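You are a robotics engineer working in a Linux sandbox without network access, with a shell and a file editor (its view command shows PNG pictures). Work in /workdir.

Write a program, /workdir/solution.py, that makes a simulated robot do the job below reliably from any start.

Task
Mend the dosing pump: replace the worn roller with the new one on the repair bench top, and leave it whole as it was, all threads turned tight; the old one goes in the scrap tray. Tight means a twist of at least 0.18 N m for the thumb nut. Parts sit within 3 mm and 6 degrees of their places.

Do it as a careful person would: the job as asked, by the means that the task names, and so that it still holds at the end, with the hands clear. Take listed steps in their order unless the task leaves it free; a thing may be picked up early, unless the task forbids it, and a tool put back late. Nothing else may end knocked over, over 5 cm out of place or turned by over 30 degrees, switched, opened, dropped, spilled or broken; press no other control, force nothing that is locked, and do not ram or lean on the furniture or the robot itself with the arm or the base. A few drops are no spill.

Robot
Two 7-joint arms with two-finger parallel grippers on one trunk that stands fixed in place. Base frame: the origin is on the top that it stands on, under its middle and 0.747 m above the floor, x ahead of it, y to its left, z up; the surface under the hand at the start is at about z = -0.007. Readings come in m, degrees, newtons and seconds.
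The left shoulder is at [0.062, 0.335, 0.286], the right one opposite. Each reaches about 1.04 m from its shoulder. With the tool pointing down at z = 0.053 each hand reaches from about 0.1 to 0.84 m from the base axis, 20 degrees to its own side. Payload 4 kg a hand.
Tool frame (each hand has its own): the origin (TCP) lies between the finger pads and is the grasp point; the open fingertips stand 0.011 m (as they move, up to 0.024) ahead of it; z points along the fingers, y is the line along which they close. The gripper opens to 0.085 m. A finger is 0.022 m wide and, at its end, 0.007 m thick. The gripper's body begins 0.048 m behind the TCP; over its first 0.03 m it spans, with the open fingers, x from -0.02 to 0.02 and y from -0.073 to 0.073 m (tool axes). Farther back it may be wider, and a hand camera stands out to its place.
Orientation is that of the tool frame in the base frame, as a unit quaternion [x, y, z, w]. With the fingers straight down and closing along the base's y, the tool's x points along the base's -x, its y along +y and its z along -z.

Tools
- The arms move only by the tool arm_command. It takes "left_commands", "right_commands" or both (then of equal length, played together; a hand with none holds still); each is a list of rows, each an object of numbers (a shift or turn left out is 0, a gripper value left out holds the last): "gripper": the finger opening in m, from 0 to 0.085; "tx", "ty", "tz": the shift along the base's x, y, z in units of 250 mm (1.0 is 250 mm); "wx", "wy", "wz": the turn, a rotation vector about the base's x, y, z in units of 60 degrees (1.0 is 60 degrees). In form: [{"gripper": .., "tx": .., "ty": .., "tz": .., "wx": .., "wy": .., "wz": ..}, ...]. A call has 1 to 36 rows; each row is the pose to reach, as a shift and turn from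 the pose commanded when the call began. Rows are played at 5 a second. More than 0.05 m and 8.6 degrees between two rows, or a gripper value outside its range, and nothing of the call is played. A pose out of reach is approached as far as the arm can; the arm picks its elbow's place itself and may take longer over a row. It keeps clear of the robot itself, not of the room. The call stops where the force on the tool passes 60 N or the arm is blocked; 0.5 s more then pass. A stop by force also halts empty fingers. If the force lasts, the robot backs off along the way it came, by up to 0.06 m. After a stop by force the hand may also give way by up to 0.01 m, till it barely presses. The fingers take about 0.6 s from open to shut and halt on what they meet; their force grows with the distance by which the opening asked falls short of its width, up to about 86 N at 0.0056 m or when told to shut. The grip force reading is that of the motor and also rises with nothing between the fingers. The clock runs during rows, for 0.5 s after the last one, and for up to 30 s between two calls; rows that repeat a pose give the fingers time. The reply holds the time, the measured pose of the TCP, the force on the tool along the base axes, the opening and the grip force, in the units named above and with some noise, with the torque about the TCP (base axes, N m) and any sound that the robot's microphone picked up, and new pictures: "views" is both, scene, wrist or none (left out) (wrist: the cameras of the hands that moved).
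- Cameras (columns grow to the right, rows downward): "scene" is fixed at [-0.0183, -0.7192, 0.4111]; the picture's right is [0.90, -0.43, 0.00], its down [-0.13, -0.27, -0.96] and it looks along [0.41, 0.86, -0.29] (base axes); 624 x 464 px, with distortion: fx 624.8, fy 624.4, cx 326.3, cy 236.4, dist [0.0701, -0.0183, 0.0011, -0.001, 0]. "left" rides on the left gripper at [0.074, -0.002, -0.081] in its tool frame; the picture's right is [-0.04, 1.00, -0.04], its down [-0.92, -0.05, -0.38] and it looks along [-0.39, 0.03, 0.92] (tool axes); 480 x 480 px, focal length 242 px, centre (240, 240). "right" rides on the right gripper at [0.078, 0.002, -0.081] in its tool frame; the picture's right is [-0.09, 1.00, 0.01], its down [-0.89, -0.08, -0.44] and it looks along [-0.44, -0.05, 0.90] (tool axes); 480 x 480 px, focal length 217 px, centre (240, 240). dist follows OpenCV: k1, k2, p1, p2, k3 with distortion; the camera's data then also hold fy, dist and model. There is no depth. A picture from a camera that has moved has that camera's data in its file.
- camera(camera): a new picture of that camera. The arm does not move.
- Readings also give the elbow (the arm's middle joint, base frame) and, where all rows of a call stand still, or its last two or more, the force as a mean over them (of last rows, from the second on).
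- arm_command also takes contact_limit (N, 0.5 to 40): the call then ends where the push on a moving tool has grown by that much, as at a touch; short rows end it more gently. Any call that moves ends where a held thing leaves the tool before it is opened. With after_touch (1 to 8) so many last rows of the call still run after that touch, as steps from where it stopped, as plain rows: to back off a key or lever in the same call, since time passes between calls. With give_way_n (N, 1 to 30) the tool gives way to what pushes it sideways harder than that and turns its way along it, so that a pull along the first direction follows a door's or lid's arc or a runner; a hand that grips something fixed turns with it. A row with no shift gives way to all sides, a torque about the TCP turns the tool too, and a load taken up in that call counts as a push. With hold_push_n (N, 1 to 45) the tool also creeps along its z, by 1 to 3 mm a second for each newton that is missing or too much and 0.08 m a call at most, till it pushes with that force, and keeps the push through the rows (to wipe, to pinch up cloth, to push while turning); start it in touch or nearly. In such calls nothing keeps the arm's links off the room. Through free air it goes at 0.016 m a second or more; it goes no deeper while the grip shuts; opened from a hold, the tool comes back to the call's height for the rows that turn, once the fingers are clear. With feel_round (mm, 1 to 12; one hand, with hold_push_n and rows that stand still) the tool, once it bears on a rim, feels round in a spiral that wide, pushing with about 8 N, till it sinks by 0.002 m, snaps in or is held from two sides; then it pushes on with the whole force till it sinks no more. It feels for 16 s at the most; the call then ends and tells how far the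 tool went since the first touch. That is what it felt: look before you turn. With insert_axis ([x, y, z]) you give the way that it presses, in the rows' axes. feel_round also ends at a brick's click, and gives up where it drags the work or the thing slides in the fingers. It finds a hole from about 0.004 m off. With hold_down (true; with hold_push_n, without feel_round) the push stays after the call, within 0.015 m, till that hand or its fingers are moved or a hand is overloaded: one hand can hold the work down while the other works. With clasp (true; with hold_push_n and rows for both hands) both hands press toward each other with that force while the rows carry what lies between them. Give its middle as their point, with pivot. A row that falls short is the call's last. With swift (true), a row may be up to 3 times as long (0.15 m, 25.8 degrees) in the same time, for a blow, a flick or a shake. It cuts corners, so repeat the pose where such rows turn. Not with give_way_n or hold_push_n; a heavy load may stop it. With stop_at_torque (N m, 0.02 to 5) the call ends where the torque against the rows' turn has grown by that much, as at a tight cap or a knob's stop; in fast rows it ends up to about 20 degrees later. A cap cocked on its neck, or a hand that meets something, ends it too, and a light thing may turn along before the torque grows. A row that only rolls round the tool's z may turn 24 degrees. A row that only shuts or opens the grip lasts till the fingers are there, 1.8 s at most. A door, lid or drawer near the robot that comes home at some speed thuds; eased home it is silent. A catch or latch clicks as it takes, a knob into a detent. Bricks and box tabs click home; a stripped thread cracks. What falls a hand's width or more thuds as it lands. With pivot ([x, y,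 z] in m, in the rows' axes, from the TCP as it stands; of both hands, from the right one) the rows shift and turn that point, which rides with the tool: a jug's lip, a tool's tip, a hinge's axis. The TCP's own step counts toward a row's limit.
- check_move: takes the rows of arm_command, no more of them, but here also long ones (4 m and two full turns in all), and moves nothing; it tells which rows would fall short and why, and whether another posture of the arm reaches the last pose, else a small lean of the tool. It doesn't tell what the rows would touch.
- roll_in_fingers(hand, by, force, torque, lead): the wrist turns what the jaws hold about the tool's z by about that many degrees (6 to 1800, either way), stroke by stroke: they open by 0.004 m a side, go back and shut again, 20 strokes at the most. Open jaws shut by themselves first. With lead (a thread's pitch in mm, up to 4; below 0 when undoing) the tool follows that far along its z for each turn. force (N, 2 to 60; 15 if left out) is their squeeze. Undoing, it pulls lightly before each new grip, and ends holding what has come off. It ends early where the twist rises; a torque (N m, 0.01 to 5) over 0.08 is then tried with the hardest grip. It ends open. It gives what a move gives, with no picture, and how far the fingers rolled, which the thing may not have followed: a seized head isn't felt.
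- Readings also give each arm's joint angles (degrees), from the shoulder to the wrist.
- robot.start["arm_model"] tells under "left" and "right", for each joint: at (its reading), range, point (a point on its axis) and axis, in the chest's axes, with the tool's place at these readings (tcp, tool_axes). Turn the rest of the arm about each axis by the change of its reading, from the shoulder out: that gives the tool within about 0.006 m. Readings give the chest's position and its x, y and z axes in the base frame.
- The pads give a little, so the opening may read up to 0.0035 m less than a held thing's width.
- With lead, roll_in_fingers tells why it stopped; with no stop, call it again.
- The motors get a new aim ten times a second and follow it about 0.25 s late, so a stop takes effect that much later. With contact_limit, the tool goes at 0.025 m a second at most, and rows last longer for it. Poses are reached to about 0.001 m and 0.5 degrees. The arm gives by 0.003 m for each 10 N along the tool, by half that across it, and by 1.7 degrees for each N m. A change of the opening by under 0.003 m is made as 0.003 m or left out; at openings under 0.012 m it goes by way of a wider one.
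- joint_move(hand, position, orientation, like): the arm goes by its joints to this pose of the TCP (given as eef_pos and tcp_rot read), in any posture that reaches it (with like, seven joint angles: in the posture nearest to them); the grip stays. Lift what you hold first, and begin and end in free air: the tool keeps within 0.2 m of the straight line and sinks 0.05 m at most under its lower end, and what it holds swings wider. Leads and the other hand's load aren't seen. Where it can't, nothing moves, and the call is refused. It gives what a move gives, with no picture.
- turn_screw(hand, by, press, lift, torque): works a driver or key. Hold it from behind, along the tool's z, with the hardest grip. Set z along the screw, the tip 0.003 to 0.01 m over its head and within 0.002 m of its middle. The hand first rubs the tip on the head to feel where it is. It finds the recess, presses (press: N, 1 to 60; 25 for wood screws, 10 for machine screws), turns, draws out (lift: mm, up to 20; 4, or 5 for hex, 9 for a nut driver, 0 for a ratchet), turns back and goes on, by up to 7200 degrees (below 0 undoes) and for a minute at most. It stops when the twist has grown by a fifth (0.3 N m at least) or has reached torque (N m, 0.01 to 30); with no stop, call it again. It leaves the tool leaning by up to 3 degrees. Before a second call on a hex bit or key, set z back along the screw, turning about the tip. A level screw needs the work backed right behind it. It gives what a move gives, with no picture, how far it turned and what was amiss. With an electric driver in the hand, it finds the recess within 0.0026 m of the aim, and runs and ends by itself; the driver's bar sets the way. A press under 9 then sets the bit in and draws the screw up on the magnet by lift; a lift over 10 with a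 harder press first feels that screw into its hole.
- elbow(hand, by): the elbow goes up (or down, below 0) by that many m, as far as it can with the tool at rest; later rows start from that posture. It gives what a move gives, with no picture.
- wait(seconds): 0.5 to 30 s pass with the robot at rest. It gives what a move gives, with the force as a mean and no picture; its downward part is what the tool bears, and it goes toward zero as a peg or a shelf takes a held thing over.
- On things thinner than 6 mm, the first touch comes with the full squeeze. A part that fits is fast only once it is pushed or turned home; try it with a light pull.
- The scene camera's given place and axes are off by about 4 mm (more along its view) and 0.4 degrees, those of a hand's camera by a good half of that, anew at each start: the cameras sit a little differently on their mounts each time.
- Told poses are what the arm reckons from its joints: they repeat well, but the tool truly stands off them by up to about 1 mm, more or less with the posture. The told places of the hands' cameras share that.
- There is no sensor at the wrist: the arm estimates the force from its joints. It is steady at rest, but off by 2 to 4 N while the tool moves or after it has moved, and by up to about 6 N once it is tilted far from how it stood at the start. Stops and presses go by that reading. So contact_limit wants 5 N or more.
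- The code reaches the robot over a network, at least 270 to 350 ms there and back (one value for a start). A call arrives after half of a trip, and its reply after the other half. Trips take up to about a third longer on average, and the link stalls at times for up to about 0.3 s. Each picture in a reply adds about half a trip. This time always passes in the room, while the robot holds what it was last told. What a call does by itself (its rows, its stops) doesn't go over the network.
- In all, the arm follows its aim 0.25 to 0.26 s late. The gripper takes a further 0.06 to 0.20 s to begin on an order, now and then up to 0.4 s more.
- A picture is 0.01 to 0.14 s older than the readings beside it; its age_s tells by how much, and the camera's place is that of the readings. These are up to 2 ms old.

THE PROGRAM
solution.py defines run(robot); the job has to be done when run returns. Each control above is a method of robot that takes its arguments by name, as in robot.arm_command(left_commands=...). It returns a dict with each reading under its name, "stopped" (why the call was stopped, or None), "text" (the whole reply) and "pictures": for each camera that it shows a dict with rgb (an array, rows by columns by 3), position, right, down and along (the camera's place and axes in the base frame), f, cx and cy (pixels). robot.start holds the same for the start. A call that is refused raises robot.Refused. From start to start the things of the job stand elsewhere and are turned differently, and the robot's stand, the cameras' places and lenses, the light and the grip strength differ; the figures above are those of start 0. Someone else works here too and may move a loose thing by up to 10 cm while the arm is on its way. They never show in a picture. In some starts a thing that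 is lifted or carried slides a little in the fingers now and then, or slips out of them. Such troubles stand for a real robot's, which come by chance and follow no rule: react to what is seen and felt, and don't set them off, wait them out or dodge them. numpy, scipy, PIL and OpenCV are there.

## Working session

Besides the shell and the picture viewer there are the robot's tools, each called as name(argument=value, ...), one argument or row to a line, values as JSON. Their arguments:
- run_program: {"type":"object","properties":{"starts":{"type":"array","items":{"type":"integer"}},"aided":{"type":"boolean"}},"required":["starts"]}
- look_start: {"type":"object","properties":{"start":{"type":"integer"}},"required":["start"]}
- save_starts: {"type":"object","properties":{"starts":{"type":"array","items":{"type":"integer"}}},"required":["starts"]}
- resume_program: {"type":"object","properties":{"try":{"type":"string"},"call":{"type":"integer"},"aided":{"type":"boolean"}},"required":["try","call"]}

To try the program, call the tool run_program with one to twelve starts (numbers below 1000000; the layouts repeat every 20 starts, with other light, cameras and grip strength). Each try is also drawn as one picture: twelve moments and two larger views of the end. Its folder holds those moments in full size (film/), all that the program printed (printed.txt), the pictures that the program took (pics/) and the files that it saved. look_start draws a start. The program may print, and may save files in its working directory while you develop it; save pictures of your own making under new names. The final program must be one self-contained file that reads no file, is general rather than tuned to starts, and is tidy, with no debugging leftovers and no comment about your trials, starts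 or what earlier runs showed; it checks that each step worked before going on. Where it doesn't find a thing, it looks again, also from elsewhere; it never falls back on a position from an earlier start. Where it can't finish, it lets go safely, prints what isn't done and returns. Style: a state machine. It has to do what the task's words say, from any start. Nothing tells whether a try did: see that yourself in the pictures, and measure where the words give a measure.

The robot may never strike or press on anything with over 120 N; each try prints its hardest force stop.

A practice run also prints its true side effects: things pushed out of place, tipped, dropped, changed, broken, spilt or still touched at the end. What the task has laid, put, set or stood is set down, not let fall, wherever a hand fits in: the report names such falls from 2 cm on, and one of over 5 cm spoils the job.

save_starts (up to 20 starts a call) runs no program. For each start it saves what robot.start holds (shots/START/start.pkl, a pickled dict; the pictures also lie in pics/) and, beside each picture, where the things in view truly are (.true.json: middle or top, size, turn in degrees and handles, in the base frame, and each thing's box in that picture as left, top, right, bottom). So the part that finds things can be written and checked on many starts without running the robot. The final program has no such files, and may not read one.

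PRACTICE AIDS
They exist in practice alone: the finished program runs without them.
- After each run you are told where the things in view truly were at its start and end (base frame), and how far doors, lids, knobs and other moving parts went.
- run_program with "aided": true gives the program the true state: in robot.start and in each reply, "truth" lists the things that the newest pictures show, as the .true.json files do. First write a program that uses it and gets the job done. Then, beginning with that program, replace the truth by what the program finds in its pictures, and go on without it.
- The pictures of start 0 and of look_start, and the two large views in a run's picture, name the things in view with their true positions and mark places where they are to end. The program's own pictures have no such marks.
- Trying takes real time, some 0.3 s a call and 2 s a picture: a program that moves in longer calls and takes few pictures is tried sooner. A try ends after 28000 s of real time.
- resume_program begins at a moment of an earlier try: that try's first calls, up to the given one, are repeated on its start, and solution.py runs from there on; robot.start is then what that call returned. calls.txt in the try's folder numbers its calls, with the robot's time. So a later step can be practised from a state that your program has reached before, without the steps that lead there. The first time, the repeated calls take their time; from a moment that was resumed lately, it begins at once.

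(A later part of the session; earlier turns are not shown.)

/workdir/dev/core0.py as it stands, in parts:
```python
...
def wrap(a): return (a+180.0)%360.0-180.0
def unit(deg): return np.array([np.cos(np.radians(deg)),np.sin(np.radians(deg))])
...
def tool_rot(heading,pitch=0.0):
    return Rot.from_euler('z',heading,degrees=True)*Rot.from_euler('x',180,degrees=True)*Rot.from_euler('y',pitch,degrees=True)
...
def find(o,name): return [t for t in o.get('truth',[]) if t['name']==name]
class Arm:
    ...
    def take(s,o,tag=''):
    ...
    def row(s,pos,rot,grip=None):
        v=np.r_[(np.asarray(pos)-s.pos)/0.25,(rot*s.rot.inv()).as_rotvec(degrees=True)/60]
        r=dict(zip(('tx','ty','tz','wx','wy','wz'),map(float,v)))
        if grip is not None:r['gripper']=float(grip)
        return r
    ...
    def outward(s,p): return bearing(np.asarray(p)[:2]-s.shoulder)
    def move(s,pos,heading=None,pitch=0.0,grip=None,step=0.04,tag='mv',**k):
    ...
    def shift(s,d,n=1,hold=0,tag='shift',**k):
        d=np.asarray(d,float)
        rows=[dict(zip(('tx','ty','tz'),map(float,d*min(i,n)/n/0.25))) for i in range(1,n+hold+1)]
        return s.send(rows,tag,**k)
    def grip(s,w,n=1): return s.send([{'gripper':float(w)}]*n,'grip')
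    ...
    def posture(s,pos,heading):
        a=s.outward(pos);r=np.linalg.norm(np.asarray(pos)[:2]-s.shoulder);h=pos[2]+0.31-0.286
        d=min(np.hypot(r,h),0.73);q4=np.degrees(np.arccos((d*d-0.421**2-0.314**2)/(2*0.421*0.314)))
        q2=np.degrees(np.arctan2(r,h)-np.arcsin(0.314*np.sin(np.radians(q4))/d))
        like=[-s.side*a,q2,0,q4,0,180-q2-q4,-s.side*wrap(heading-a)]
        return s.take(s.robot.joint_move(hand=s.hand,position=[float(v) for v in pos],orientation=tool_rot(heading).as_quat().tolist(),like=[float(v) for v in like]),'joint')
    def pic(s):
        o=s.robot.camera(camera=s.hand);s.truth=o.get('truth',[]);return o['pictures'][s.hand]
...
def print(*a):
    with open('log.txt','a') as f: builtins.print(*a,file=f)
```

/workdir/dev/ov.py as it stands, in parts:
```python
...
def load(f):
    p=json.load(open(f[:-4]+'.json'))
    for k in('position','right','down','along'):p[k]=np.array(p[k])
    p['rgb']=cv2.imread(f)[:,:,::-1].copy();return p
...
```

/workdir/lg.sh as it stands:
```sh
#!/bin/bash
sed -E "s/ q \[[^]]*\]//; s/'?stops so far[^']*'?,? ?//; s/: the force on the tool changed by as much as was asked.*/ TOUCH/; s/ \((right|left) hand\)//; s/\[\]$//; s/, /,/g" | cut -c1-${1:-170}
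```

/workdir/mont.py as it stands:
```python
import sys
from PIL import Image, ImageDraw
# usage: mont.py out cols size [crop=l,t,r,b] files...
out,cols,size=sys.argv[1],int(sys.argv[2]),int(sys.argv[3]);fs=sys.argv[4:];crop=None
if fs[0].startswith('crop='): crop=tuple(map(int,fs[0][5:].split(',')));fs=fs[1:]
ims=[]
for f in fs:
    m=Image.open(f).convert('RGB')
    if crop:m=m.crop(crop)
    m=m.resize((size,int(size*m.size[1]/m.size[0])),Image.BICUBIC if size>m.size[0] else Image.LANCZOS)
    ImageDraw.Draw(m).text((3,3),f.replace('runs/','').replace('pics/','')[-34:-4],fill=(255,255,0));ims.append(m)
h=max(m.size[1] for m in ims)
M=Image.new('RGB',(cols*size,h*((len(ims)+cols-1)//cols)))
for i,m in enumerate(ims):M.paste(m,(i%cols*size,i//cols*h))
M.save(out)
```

```bash
cd /workdir; cat > lsp.py <<'E'
import sys,glob,json,numpy as np
for f in sorted(glob.glob(sys.argv[1]+'/pics/*t.json')):
    p=json.load(open(f));print(f.split('/')[-1][:-5].replace('_right','').replace('_left',''),*(np.array(p['position'])*100).round().astype(int),end='; ')
E
python3 lsp.py runs/008_start0
```

```text
000 47 2 37; 000 28 -29 42; 005 42 37 46; 008 42 -38 46; 010 32 -16 26; 013 32 -10 26; 015 26 -9 26; 021 37 -19 21; 095 28 -9 22; 100 42 -7 28; 105 38 -25 14; 109 38 -25 19; 116 29 -14 21; 161 17 -7 22; 165 30 -1 28; 170 45 -28 14; 174 45 -28 19; 181 28 -26 21; 244 19 -15 22; 248 33 -14 27; 252 52 -30 13; 257 52 -30 18; 260 32 -16 26; 262 32 -10 26; 264 26 -9 26; 269 37 -12 21; 276 37 -12 25; 278 37 -12 28; 282 41 -48 14; 286 41 -48 19; 289 37 -46 22; 291 39 -39 22; 295 32 -16 23; 297 32 -10 23; 299 26 -9 23; 304 37 -12 21; 311 37 -12 25; 313 37 -12 28; 317 53 -43 10; 321 53 -43 15; 324 49 -42 22; 326 50 -35 22; 330 32 -16 23; 332 32 -10 23; 334 26 -9 23; 339 37 -12 20; 345 37 -12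 23; 347 37 -12 28; 352 31 -39 19; 356 31 -39 24; 359 27 -38 22; 361 27 -30 22; 364 32 -16 23; 366 32 -10 23; 368 26 -9 23; 371 31 -11 26; 376 34 -12 18; 379 34 -12 28; 385 40 24 20; 389 45 -22 23; 392 42 -15 23; 397 49 -18 11; 399 49 -18 28; 403 34 -12 22; 405 34 -12 18; 409 34 -12 27; 411 32 -16 23; 413 32 -10 23; 416 26 -9 23; 421 31 -39 19; 426 37 -12 23; 428 37 -12 19; 432 37 -12 27; 438 53 -43 10; 443 37 -12 22; 445 37 -12 21; 449 37 -12 26; 454 41 -48 14; 459 37 -12 24; 461 37 -12 23; 464 36 -12 23; 468 36 -12 27; 473 38 -25 14; 478 29 -7 23; 480 36 -20 23; 486 36 -20 23; 493 36 -20 23; 499 36 -20 23; 505 36 -20 23; 511 36 -20 23; 518 36 -20 23; 525 27 -14 23; 
```

```bash
cd /workdir; P=runs/008_start0/pics; python3 mont.py pics/m.png 3 560 crop=110,50,370,310 $P/{262,297,332,366,371,364}_right.png; python3 mont.py pics/m2.png 5 340 crop=160,220,340,420 $P/{100,278,313,347,379,399,403,443,459,478}_right.png
```

```text
(no output)
```

View /workdir/pics/m.png

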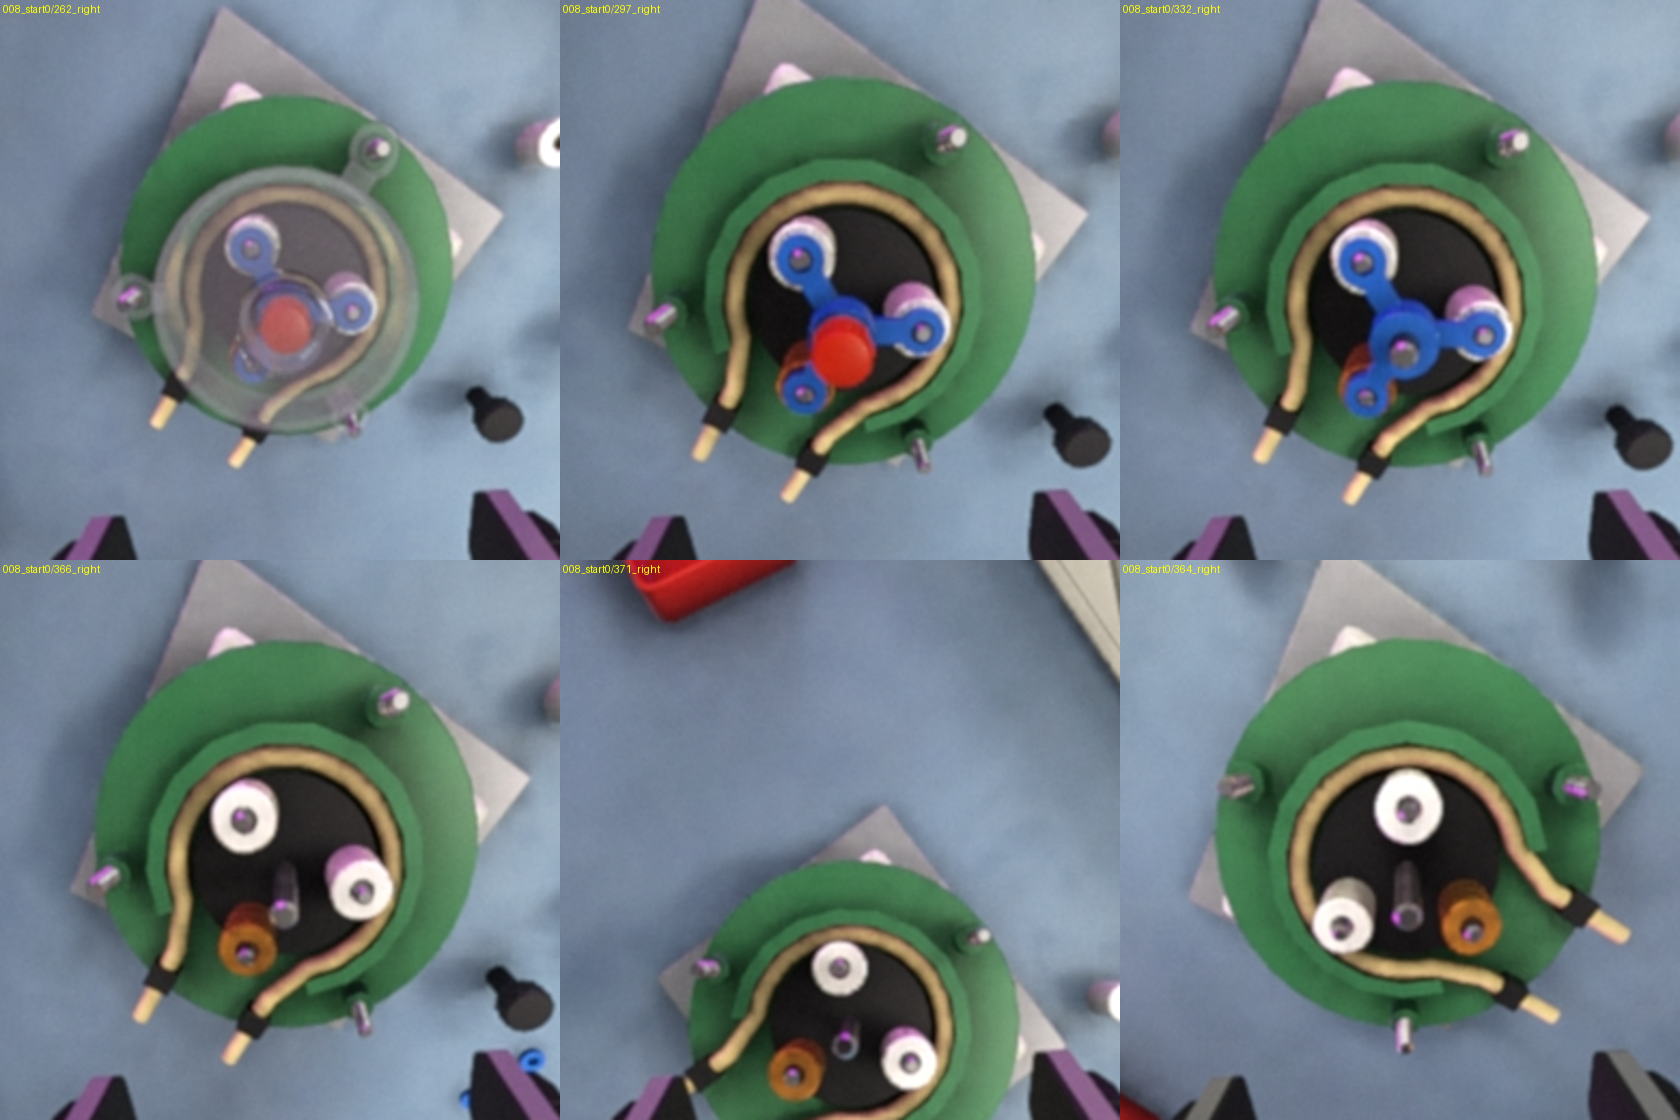

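View /workdir/pics/m2.png

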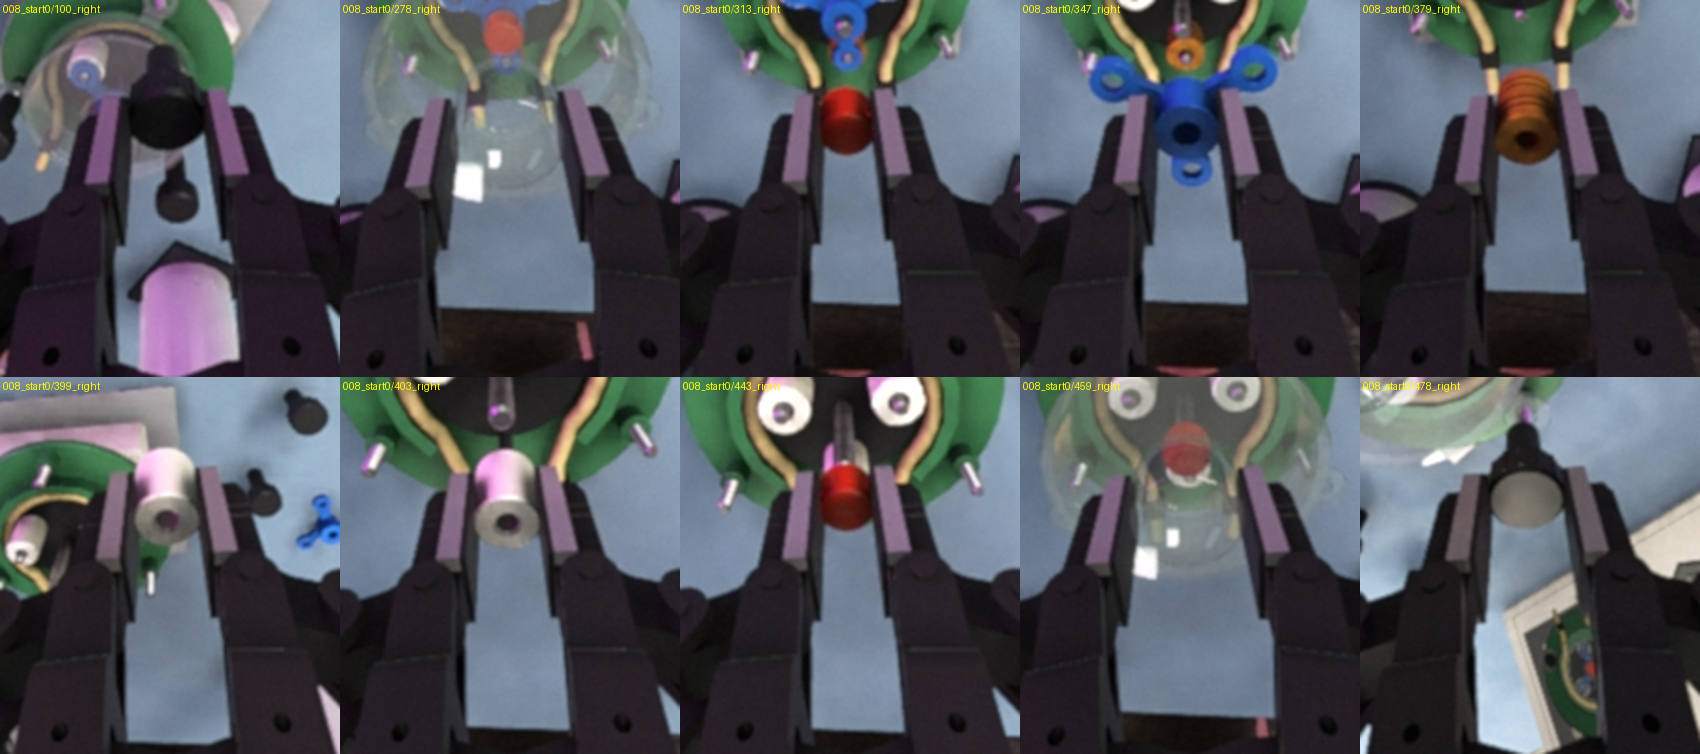

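```bash
cd /workdir; python3 lsp.py runs/008_start6 | cut -c330-1100; P=runs/008_start0/pics; python3 mont.py pics/m.png 3 520 crop=130,90,350,310 $P/{289,291,359}_right.png
```

```text
 28; 285 56 4 28; 291 54 -6 22; 297 54 -6 26; 299 54 -6 29; 303 40 10 14; 307 39 10 19; 310 38 13 24; 313 41 19 24; 316 51 -2 25; 318 56 -1 25; 320 56 4 25; 325 54 -6 22; 332 54 -6 26; 334 54 -6 29; 338 50 18 11; 342 50 18 16; 345 48 21 24; 347 50 28 24; 350 51 -2 25; 353 56 -1 25; 355 56 4 25; 360 54 -6 21; 366 54 -6 24; 368 54 -6 29; 372 59 19 11; 376 59 19 16; 380 56 21 24; 382 58 28 24; 385 51 -2 25; 387 56 -1 25; 389 56 4 25; 391 54 1 28; 396 54 -3 19; 400 54 -3 29; 406 83 0 22; 410 37 -2 25; 412 42 2 25; 417 39 -6 12; 419 39 -6 29; 424 54 -3 23; 426 54 -3 22; 428 53 -4 18; 432 53 -4 28; 434 51 -2 25; 437 56 -1 25; 439 56 4 25; 444 59 18 11; 449 54 -6 24; 451 54 -6 24; 453 54 -7 21; 457 54 -6 29; 463 50 18 11; 468 54 -6 24; 470 54 -6 23; 472 54 -6 22; 476 
```

View /workdir/pics/m.png

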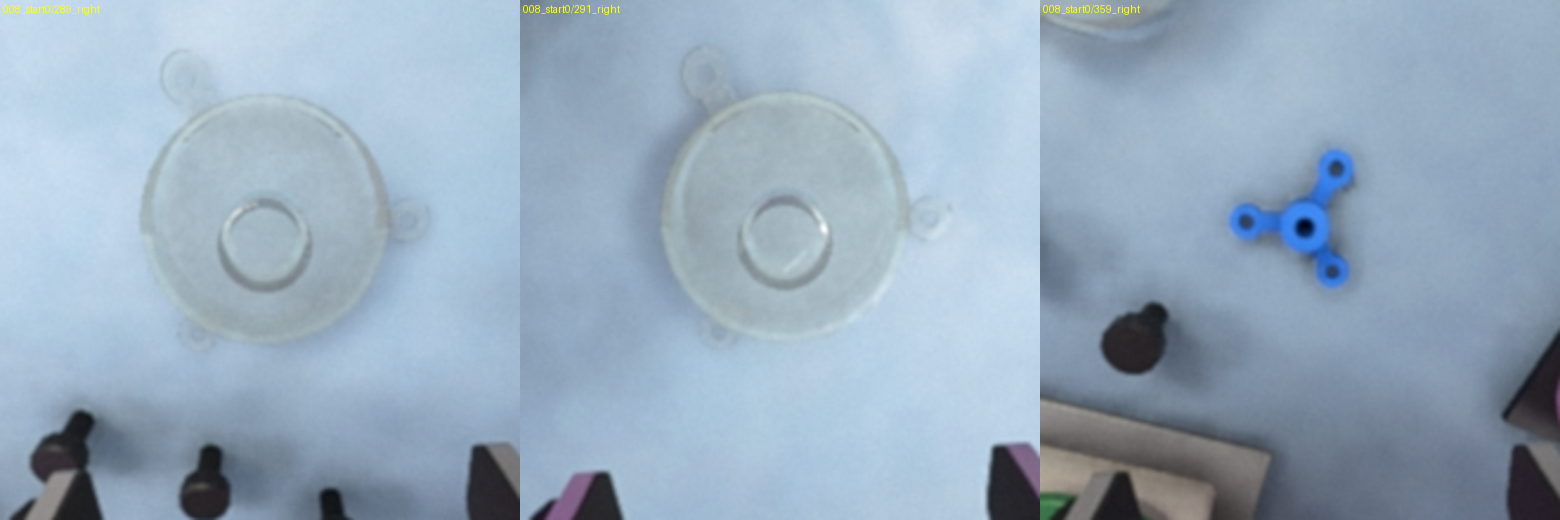

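```bash
cd /workdir; n=$(grep -n "0.301, -0.123, 0.124" runs/008_start0/log.txt | cut -d: -f1); sed -n "$((n-9)),${n}p" runs/008_start0/log.txt | ./lg.sh; n=$(grep -n "0.263, -0.128, 0.114" runs/008_start0/log.txt | cut -d: -f1); sed -n "$((n-8)),${n}p" runs/008_start0/log.txt | ./lg.sh 120; grep "TRUE pump cover\|TRUE rotor" runs/008_start6/log.txt | ./lg.sh | tr -s ' ' | tr '\n' ' '; echo; sed -n '14,21p' runs/008_start6/log.txt | cut -c1-170; grep feel runs/008_start6/log.txt | sed -n 3p | cut -c150-
```

```text
r mv t=777.7/971 [360.1,-418.8,195.0] h-52.6 p-0.4 r-0.1 w41.2 gf0 F [-0.7,0.5,2.2] Tz 0.01  
r mv t=780.1/972 [360.7,-421.2,72.6] h-52.7 p0.1 r0.1 w41.2 gf0 F [-0.7,-0.4,2.4] Tz 0.07  
r mv t=782.4/973 [360.2,-419.3,56.5] h-52.7 p0.1 r0.1 w41.2 gf0 F [0.2,0.2,2.3] Tz -0.02  
r grip t=783.9/974 [360.2,-419.3,56.6] h-52.7 p0.1 r0.2 w33.2 gf87 F [-0.3,0.3,2.5] Tz -0.02  
   TRUE pump cover [([0.367,-0.429,0.02],-142.0,0)]
r mv t=786.1/976 [359.3,-419.5,195.0] h-52.7 p-0.1 r-0.2 w33.2 gf85 F [-0.9,1.0,0.9] Tz 0.07  
r mv t=788.6/978 [289.6,-125.2,194.5] h6.0 p0.2 r0.0 w33.2 gf86 F [-0.7,-0.2,2.4] Tz 0.08  
r mv t=789.6/979 [289.0,-126.6,159.9] h5.8 p0.1 r0.0 w33.2 gf86 F [-0.3,0.6,1.3] Tz -0.05  
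r mv t=790.8/980 [289.6,-125.4,159.5] h6.4 p-0.3 r-0.2 w33.2 gf86 F [-0.3,0.3,1.7] Tz -0.07  
   TRUE pump cover [([0.301,-0.123,0.124],-80.0,1)]
r mv t=683.3/897 [410.7,-190.0,46.1] h6.2 p0.0 r0.0 w34.4 gf0 F [-1.8,0.1,2.5] Tz 0.05  
r mv t=684.8/897 [412.6,-189.8,30.3] h5.6 p-0.1 r-0.0 w34.4 gf0 F [-2.4,0.4,3.0] Tz 0.07  
r grip t=686.2/898 [412.8,-189.7,30.6] h5.6 p0.0 r0.0 w19.2 gf32 F [-2.3,0.6,3.2] Tz 0.06  
   TRUE roller [([0.412,-0.19,0.006],-104.0,0),([0.304,-0.147,0.071],-84.0,0),([0.299,-0.103,0.071],-84.0,0)]
r mv t=688.7/900 [413.0,-189.3,196.0] h5.5 p0.0 r0.0 w19.2 gf32 F [-1.0,0.9,0.3] Tz 0.08  
r mv t=691.2/903 [263.8,-129.1,194.5] h6.1 p-0.1 r-0.0 w19.2 gf32 F [-1.5,-0.2,1.9] Tz -0.06  
r mv t=692.5/904 [263.3,-128.8,136.6] h6.0 p0.0 r0.0 w19.2 gf32 F [-1.1,0.3,2.4] Tz -0.03  
r mv t=693.5/905 [263.9,-127.9,136.5] h6.0 p0.0 r0.0 w19.2 gf32 F [-1.3,0.8,2.8] Tz -0.05  
   TRUE roller [([0.263,-0.128,0.114],-101.0,0),([0.304,-0.147,0.071],-84.0,0),([0.299,-0.103,0.071],-84.0,0)]
 TRUE pump cover [([0.537,-0.001,0.105],-171.0,0)]  TRUE pump cover [([0.537,0.0,0.172],-171.0,0)]  TRUE pump cover [([0.384,0.159,0.025],-164.0,0)]  TRUE pump cover [([0.384,0.159,0.025],-164.0,0)]  TRUE rotor plate [([0.534,0.019,0.103],-171.0,0)]  TRUE rotor plate [([0.534,0.019,0.184],-171.0,0)]  TRUE rotor plate [([0.548,0.256,0.005],-147.0,0)]  TRUE rotor plate [([0.546,0.256,0.005],-147.0,0)]  TRUE rotor plate [([0.547,0.257,0.005],-147.0,0)]  TRUE rotor plate [([0.533,0.021,0.133],-171.0,0)]  TRUE rotor plate [([0.533,0.022,0.131],-171.0,1)]  TRUE rotor plate [([0.532,0.016,0.103],-171.0,0)]  TRUE rotor plate [([0.532,0.016,0.103],-171.0,0)]  TRUE pump cover [([0.384,0.158,0.025],-164.0,0)]  TRUE pump cover [([0.537,0.0,0.133],-171.0,0)]  TRUE pump cover [([0.538,-0.001,0.125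],-171.0,0)]  TRUE pump cover [([0.536,-0.004,0.105],-171.0,0)]  TRUE pump cover [([0.535,-0.004,0.105],-171.0,0)] 
l grip t=60.9/56 [544.1, -55.0, 138.2] h81.4 p-0.3 r-0.2 w35.7 gf0 F [0.2, 0.0, 1.3] Tz -0.14 q [62, 60, 61, 61, -50, 83, -92]  
l spin t=65.1/58 [544.4, -55.2, 137.8] h-148.5 p0.6 r-0.3 w35.7 gf0 F [1.0, -0.2, -0.2] Tz -0.07 q [16, 63, -61, 59, 51, 82, 83]  
l mv t=66.1/59 [544.6, -54.9, 140.0] h-148.3 p0.0 r-0.1 w35.7 gf0 F [-0.2, 0.4, 0.0] Tz -0.12 q [17, 62, -60, 58, 51, 82, 83]  
l grip t=67.6/63 [544.1, -54.8, 139.9] h-148.3 p0.2 r0.2 w26.4 gf16 F [-0.1, 0.6, 3.0] Tz 0.0 q [17, 63, -60, 58, 51, 83, 83]  
l spin t=71.8/79 [544.3, -54.6, 139.9] h81.9 p-0.2 r-0.2 w26.4 gf16 F [0.3, 1.6, 1.8] Tz -0.02 q [61, 59, 60, 61, -49, 83, -94]  
l grip t=73.1/82 [544.0, -54.9, 139.3] h81.4 p-0.2 r-0.1 w35.7 gf0 F [1.6, 0.3, 0.0] Tz -0.02 q [61, 59, 60, 61, -49, 82, -93]  
l spin t=77.2/84 [544.2, -54.4, 139.1] h-148.6 p0.2 r-0.3 w35.7 gf0 F [-0.5, -0.1, 0.6] Tz -0.12 q [17, 62, -59, 59, 50, 81, 84]  
l mv t=78.3/85 [543.2, -55.8, 141.0] h-148.3 p-0.1 r0.3 w35.7 gf0 F [0.0, -0.1, 0.2] Tz -0.05 q [18, 62, -58, 58, 49, 82, 84]  
eft hand): it sank and bears again, or is held from two sides; the commanded pose is now the measured one ['the left tool went since the first touch: [-0.0019, -0.0026, -0.0094]', 'heard: snap', 'stopped in row 10 (left hand): it sank and bears again, or is held from two sides; the commanded pose is now the measured one']
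```

```bash
cd /workdir; cat dev/core0.py > solution.py; cat >> solution.py <<'E'
def run(robot):
    a=Arm(robot,'left')
    a.move([*a.pos[:2],0.38])
    a.posture([0.5,0.2,0.2],0);C=np.array([0.5,0.2,0.2])
    def go(d,tag,**k):
        nonlocal C
        C=C+d;a.shift(d,tag=None,**k);print(tag,((a.pos-C)*1000).round(1),'%.1f %.1f'%(a.heading,a.pitch),a.force,a.o['time_s'])
    Z=np.zeros(3)
    for i in range(3):
        go(np.array([0.03,0,-0.02])*(-1)**i,'big',n=2)
        go(Z,'still')
        go(Z,'still5',n=5)
        a.take(robot.wait(seconds=2),None);print('wait',((a.pos-C)*1000).round(1))
        for j in range(3):go(np.array([0.0003,0.0003,0]),'tiny')
        for j in range(3):go(np.array([0.001,0,0]),'1mm',hold=3)
        for j in range(3):go(np.array([0,0,-0.01])*(-1)**j,'slow',n=8,contact_limit=6)
        for j in range(2):go(np.array([0,0,-0.01])*(-1)**j,'slowhold',n=8,hold=4)
    for g in (0.03,0.02,0.0):
        a.grip(g)
    print(robot.check_move(left_commands=[a.row([0.9,0,0.04],tool_rot(0))]))
    print(robot.check_move(left_commands=[a.row([0.6,0,0.04],tool_rot(0))]))
    print(robot.check_move(left_commands=[a.row([0.085,-0.101,0.2],tool_rot(0)),a.row([0.085,-0.101,0.03],tool_rot(0))]))
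E
```

```text
(no output)
```

run_program(
  starts=[1],
  aided=true,
)

```text
start 1: the program ran to its end; ended at 102 s after 53 calls; force stops 0; side effects: none; picture: runs/009_start1/film.png
truly, at the start (base frame, m): roller middle [0.299, 0.117, 0.005], turned -136.0 degrees; roller middle [0.531, -0.024, 0.069], turned -169.0 degrees; roller middle [0.574, -0.016, 0.069], turned -169.0 degrees; rotor plate middle [0.549, -0.001, 0.089], turned -169.0 degrees; pump cover middle [0.552, -0.019, 0.091], turned -169.0 degrees; shaft cap middle [0.55, -0.007, 0.105], turned -169.0 degrees; thumb nut middle [0.562, -0.068, 0.09], turned -169.0 degrees; thumb nut middle [0.597, 0.033, 0.09], turned -169.0 degrees; thumb nut middle [0.492, 0.013, 0.09], turned -169.0 degrees; worn roller middle [0.546, 0.017, 0.069], turned -169.0 degrees; head scrap top [0.734, 0.018, -0.004], turned -171.0 degrees; leaflet middle [0.455, -0.305, 0.117], turned 178.0 degrees; pump body middle [0.55, -0.006, 0.05], turned -169.0 degrees; scrap tray middle [0.734, 0.018, 0.007], turned -171.0 degrees
truly, at the end (base frame, m): roller middle [0.299, 0.117, 0.005], turned -136.0 degrees; roller middle [0.531, -0.024, 0.069], turned -169.0 degrees; roller middle [0.574, -0.016, 0.069], turned -169.0 degrees; rotor plate middle [0.549, -0.001, 0.089], turned -169.0 degrees; pump cover middle [0.552, -0.019, 0.091], turned -169.0 degrees; shaft cap middle [0.55, -0.007, 0.105], turned -169.0 degrees; thumb nut middle [0.562, -0.068, 0.09], turned -169.0 degrees; thumb nut middle [0.597, 0.033, 0.09], turned -169.0 degrees; thumb nut middle [0.492, 0.013, 0.09], turned -169.0 degrees; worn roller middle [0.546, 0.017, 0.069], turned -169.0 degrees; head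 scrap top [0.734, 0.018, -0.004], turned -171.0 degrees; pump body middle [0.55, -0.006, 0.05], turned -169.0 degrees; leaflet middle [0.455, -0.305, 0.117], turned 178.0 degrees; scrap tray middle [0.734, 0.018, 0.007], turned -171.0 degrees
```

```bash
cd /workdir; tr -s ' ' < $(ls -d runs/* | tail -1)/log.txt | cut -c1-600
```

```text
l mv t=1.3/1 [433.7, 154.1, 380.5] h-179.9 p-0.2 r-0.0 w85.1 gf0 F [0.6, -1.4, -0.9] Tz -0.04 q [-4, 18, -41, 76, 12, 90, 144] 
l joint t=10.3/5 [499.7, 199.7, 199.5] h0.2 p-0.2 r0.1 w85.1 gf0 F [-0.5, -0.9, 1.2] Tz 0.06 q [16, 26, 0, 93, 0, 61, -16] 
big [0.2 0.5 0.3] 0.2 -0.3 [ 0.5 -1.6 0.6] 11.8
still [-0.2 0.4 0.4] 0.2 -0.2 [ 0.3 -1.7 -0.2] 12.9
still5 [-0.2 0.4 0.4] 0.2 -0.2 [ 0.2 -1.7 -0.2] 14.7
wait [-0.3 0.4 0.4]
tiny [-0.5 0.1 0.4] 0.2 -0.2 [ 0.3 -1.7 -0.2] 18.6
tiny [ 0.3 -0.4 0.4] 0.2 -0.2 [ 0.1 -1.3 0. ] 19.6
tiny [0. 0.1 0.2] 0.2 -0.2 [-0.1 -1.8 0.2] 20.7
1mm [ 0. -0.1 0.4] 0.2 -0.2 [-1. -1.5 -0.6] 22.3
1mm [ 0.1 -0.3 0.2] 0.2 -0.2 [ 0.1 -0.6 -0.6] 24.0
1mm [0.2 0.2 0.2] 0.2 -0.2 [-0.4 1.2 0.2] 25.7
slow [ 0.2 0.3 -0.2] 0.2 -0.2 [ 0.1 -1.2 -0.2] 28.1
slow [-0.1 0.4 -0.5] 0.2 -0.2 [ 0.6 -1.3 0.1] 30.5
slow [0. 0.3 0.1] 0.1 -0.2 [-0.3 -0.5 -0.1] 33.0
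slowhold [ 0.7 0.3 -0.1] 0.1 -0.2 [ 0. -1.2 0. ] 36.3
slowhold [0.4 0.6 0. ] 0.1 -0.2 [-0.5 -1.3 -0.6] 39.5
big [-0.2 -0.5 0. ] 0.1 -0.1 [ 1.2 -2. 1.1] 40.8
still [ 0.2 -0.4 -0.4] 0.1 -0.2 [ 1.4 -2. 1. ] 41.9
still5 [ 0.2 -0.4 -0.3] 0.2 -0.2 [ 1.4 -2. 1. ] 43.7
wait [ 0.2 -0.4 -0.3]
tiny [ 0. 0.5 -0.1] 0.2 -0.2 [ 0.5 -2. 0.6] 47.6
tiny [-0.3 0.1 -0.1] 0.2 -0.2 [ 0.4 -2. 0.6] 48.6
tiny [-0.6 -0.2 -0.1] 0.1 -0.2 [ 0.5 -2. 0.6] 49.7
1mm [-0.3 0.4 -0.4] 0.2 -0.2 [-0.6 -3.2 0.6] 51.4
1mm [-0.1 0.4 -0.4] 0.2 -0.2 [-0.8 -2.4 0.9] 53.0
1mm [-0.6 -0.1 -0.5] 0.2 -0.2 [ 0. -2.6 -0.2] 54.6
slow [-0.3 -0.1 0. ] 0.2 -0.2 [ 0.6 -2. 0.3] 57.0
slow [ 0.3 -0.1 -0.1] 0.1 -0.2 [-0.1 -0.8 -1.2] 59.5
slow [ 0.1 0. -0.3] 0.1 -0.2 [-0.1 -0.8 -0.8] 61.9
slowhold [-0.3 0.2 0.4] 0.1 -0.2 [ 0. -2.5 0.9] 65.2
slowhold [ 0. 0.2 -0.3] 0.1 -0.2 [-0.2 -2.2 -0.5] 68.5
big [0.2 0. 0.2] 0.2 -0.3 [ 0.4 -1.2 1.6] 69.8
still [0.2 0. 0.2] 0.1 -0.2 [ 0. -1.7 1.6] 70.8
still5 [0.2 0. 0.1] 0.1 -0.2 [ 0.1 -1.7 1.6] 72.7
wait [0.2 0. 0.1]
tiny [-0.1 -0.3 0.1] 0.1 -0.2 [ 0.1 -1.6 1.6] 76.5
tiny [-0.4 0.6 0. ] 0.1 -0.2 [ 0.1 -1.6 1.7] 77.5
tiny [-0.7 0.2 0. ] 0.1 -0.2 [ 0. -1.6 1.7] 78.5
1mm [-0.5 -0.3 0. ] 0.1 -0.2 [ 0. -1.3 1.5] 80.2
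1mm [0.2 0.4 0. ] 0.1 -0.2 [ 0.4 -1.7 0.2] 81.8
1mm [0.4 0.1 0.2] 0.1 -0.2 [ 0.2 -2.5 0.2] 83.4
slow [-0.1 0. -0.5] 0.1 -0.2 [ 0.2 -3.1 0. ] 85.8
slow [ 0.3 0. -0.1] 0.1 -0.2 [ 1. -2.5 0.2] 88.3
slow [-0.7 0. 0.1] 0.1 -0.2 [ 0. -1.9 -0.8] 90.7
slowhold [ 0.3 -0.1 0.2] 0.1 -0.2 [ 0.6 -2.3 0. ] 94.0
slowhold [ 0.2 -0.4 -0.1] 0.1 -0.2 [-0.4 -1.2 -0.6] 97.2
l grip t=98.7/56 [541.9, 202.3, 149.7] h0.1 p-0.2 r0.1 w30.1 gf0 F [-0.5, -1.2, -0.6] Tz 0.09 q [15, 34, 1, 89, -1, 57, -14] 
l grip t=100.0/56 [541.9, 202.3, 149.7] h0.1 p-0.2 r0.1 w19.9 gf0 F [-0.5, -1.2, -0.6] Tz 0.11 q [15, 34, 1, 89, -1, 57, -14] 
l grip t=101.2/57 [541.9, 202.3, 149.6] h0.1 p-0.2 r0.1 w0.0 gf32 F [-0.4, -1.2, -0.6] Tz 0.11 q [15, 34, 1, 89, -1, 57, -14] 
{'stopped': None, 'text': 'left hand would fall short: row 1 (row 1: joint 4 at its end (1 is at the shoulder); short by 0.182 m and 0.0 degrees; no clear posture reaches the last pose from here)', 'left hand would fall short': 'row 1 (row 1: joint 4 at its end (1 is at the shoulder); short by 0.182 m and 0.0 degrees; no clear posture reaches the last pose from here)', 'truth': [{'name': 'roller', 'centre': [0.299, 0.117, 0.005], 'size': [0.019, 0.019, 0.025], 'yaw': -136.0, 'tilt': 0, 'foot_top_z': [-0.007, 0.018]}, {'name': 'roller', 'centre': [0.531, -0.024, 0.069], 'size': [0.019, 0.019, 0
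{'stopped': None, 'text': 'every row is in reach', 'every row is in reach': '', 'truth': [{'name': 'roller', 'centre': [0.299, 0.117, 0.005], 'size': [0.019, 0.019, 0.025], 'yaw': -136.0, 'tilt': 0, 'foot_top_z': [-0.007, 0.018]}, {'name': 'roller', 'centre': [0.531, -0.024, 0.069], 'size': [0.019, 0.019, 0.025], 'yaw': -169.0, 'tilt': 0, 'foot_top_z': [0.056, 0.081]}, {'name': 'roller', 'centre': [0.574, -0.016, 0.069], 'size': [0.019, 0.019, 0.025], 'yaw': -169.0, 'tilt': 0, 'foot_top_z': [0.056, 0.081]}, {'name': 'rotor plate', 'centre': [0.549, -0.001, 0.089], 'size': [0.058, 0.052, 0.015]
{'stopped': None, 'text': 'every row is in reach', 'every row is in reach': '', 'truth': [{'name': 'roller', 'centre': [0.299, 0.117, 0.005], 'size': [0.019, 0.019, 0.025], 'yaw': -136.0, 'tilt': 0, 'foot_top_z': [-0.007, 0.018]}, {'name': 'roller', 'centre': [0.531, -0.024, 0.069], 'size': [0.019, 0.019, 0.025], 'yaw': -169.0, 'tilt': 0, 'foot_top_z': [0.056, 0.081]}, {'name': 'roller', 'centre': [0.574, -0.016, 0.069], 'size': [0.019, 0.019, 0.025], 'yaw': -169.0, 'tilt': 0, 'foot_top_z': [0.056, 0.081]}, {'name': 'rotor plate', 'centre': [0.549, -0.001, 0.089], 'size': [0.058, 0.052, 0.015]
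```

```bash
cd /workdir; cat dev/core0.py > solution.py; cat >> solution.py <<'E'
def run(robot):
    arms={h:Arm(robot,h) for h in('left','right')}
    for a in arms.values(): a.move([*a.pos[:2],0.38])
    T=list(robot.start['truth'])
    for a in arms.values():
        a.posture([0.42,0.30*a.side,0.38],90*a.side);a.move([0.42,0.25*a.side,0.38],90*a.side,-10);a.pic();T+=a.truth
    T+=robot.camera(camera='scene')['truth']
    T={'truth':T}
    c=np.array(find(T,'shaft cap')[0]['centre'][:2]);z0=find(T,'pump body')[0]['foot_top_z'][0]
    a=arms['left' if c[1]>-0.02 else 'right'];b=arms['right' if c[1]>-0.02 else 'left']
    b.move([0.2,0.65*b.side,0.40],150*b.side)
    out=a.outward(c)
    for rho in (120,0,-120)[::a.side]:
        a.move([*(c-0.04*unit(out)+0.04*unit(out+rho)),0.34],out+rho,8);a.pic()
    for rho,pitch in ((-120,0),(-40,20),(40,20),(120,0))[::a.side]:
        a.move([*(c-(0.045-pitch*0.002)*unit(out+rho)),0.19],out+rho,pitch);a.pic()
    def roller():
        r=[t for t in find(a.o,'roller') if np.linalg.norm(np.array(t['centre'][:2])-c)>0.04 or t['centre'][2]>0.1]
        return r[0] if r else None
    new=np.array([t for t in find(T,'roller') if t['centre'][2]<0.04][0]['centre'][:2])
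    def show(tag):
        r=roller()
        if r:print('  HELD',tag,(a.rot.inv().apply(np.array(r['centre'])-a.pos)*1000).round(0),round(wrap(r['yaw']-a.heading)),r['tilt'],a.width,r['centre'])
    for k in range(5):
        o=a.outward(new)
        a.move([*new,0.2],o,grip=0.04);a.pic();a.move([*new,0.1],o)
        r=roller()
        if r is None:print('  HELD lost');return
        if np.linalg.norm(np.array(r['centre'][:2])-new)>0.004:
            print('  HELD MOVED',new,r);new=np.array(r['centre'][:2]);a.move([*a.pos[:2],0.2],o)
            if r['centre'][2]>0.03 or np.linalg.norm(new-c)<0.11:return
            continue
        a.move([*new,z0+(0.038 if r['tilt']<20 else 0.029)],o,contact_limit=8);show('before');a.grip(0.014);show('grip')
        a.move([*new,0.2],o);show('up')
        if a.width>0.0155:
            m=new+0.1*(a.shoulder+[0.3,0]-new)/np.linalg.norm(a.shoulder+[0.3,0]-new)*0+(c-new)*0.3
            a.move([*m,0.2],o+30);show('over');a.move([*new,0.2],o);show('back')
        if a.width<0.0155:
            a.take(robot.wait(seconds=2));a.pic();show('LOST');continue
        a.move([*new,z0+0.06],o);show('down');a.shift([0,0,-0.035],n=10,contact_limit=6);a.grip(0.04);a.move([*new,0.1],o)
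E
```

```text
(no output)
```

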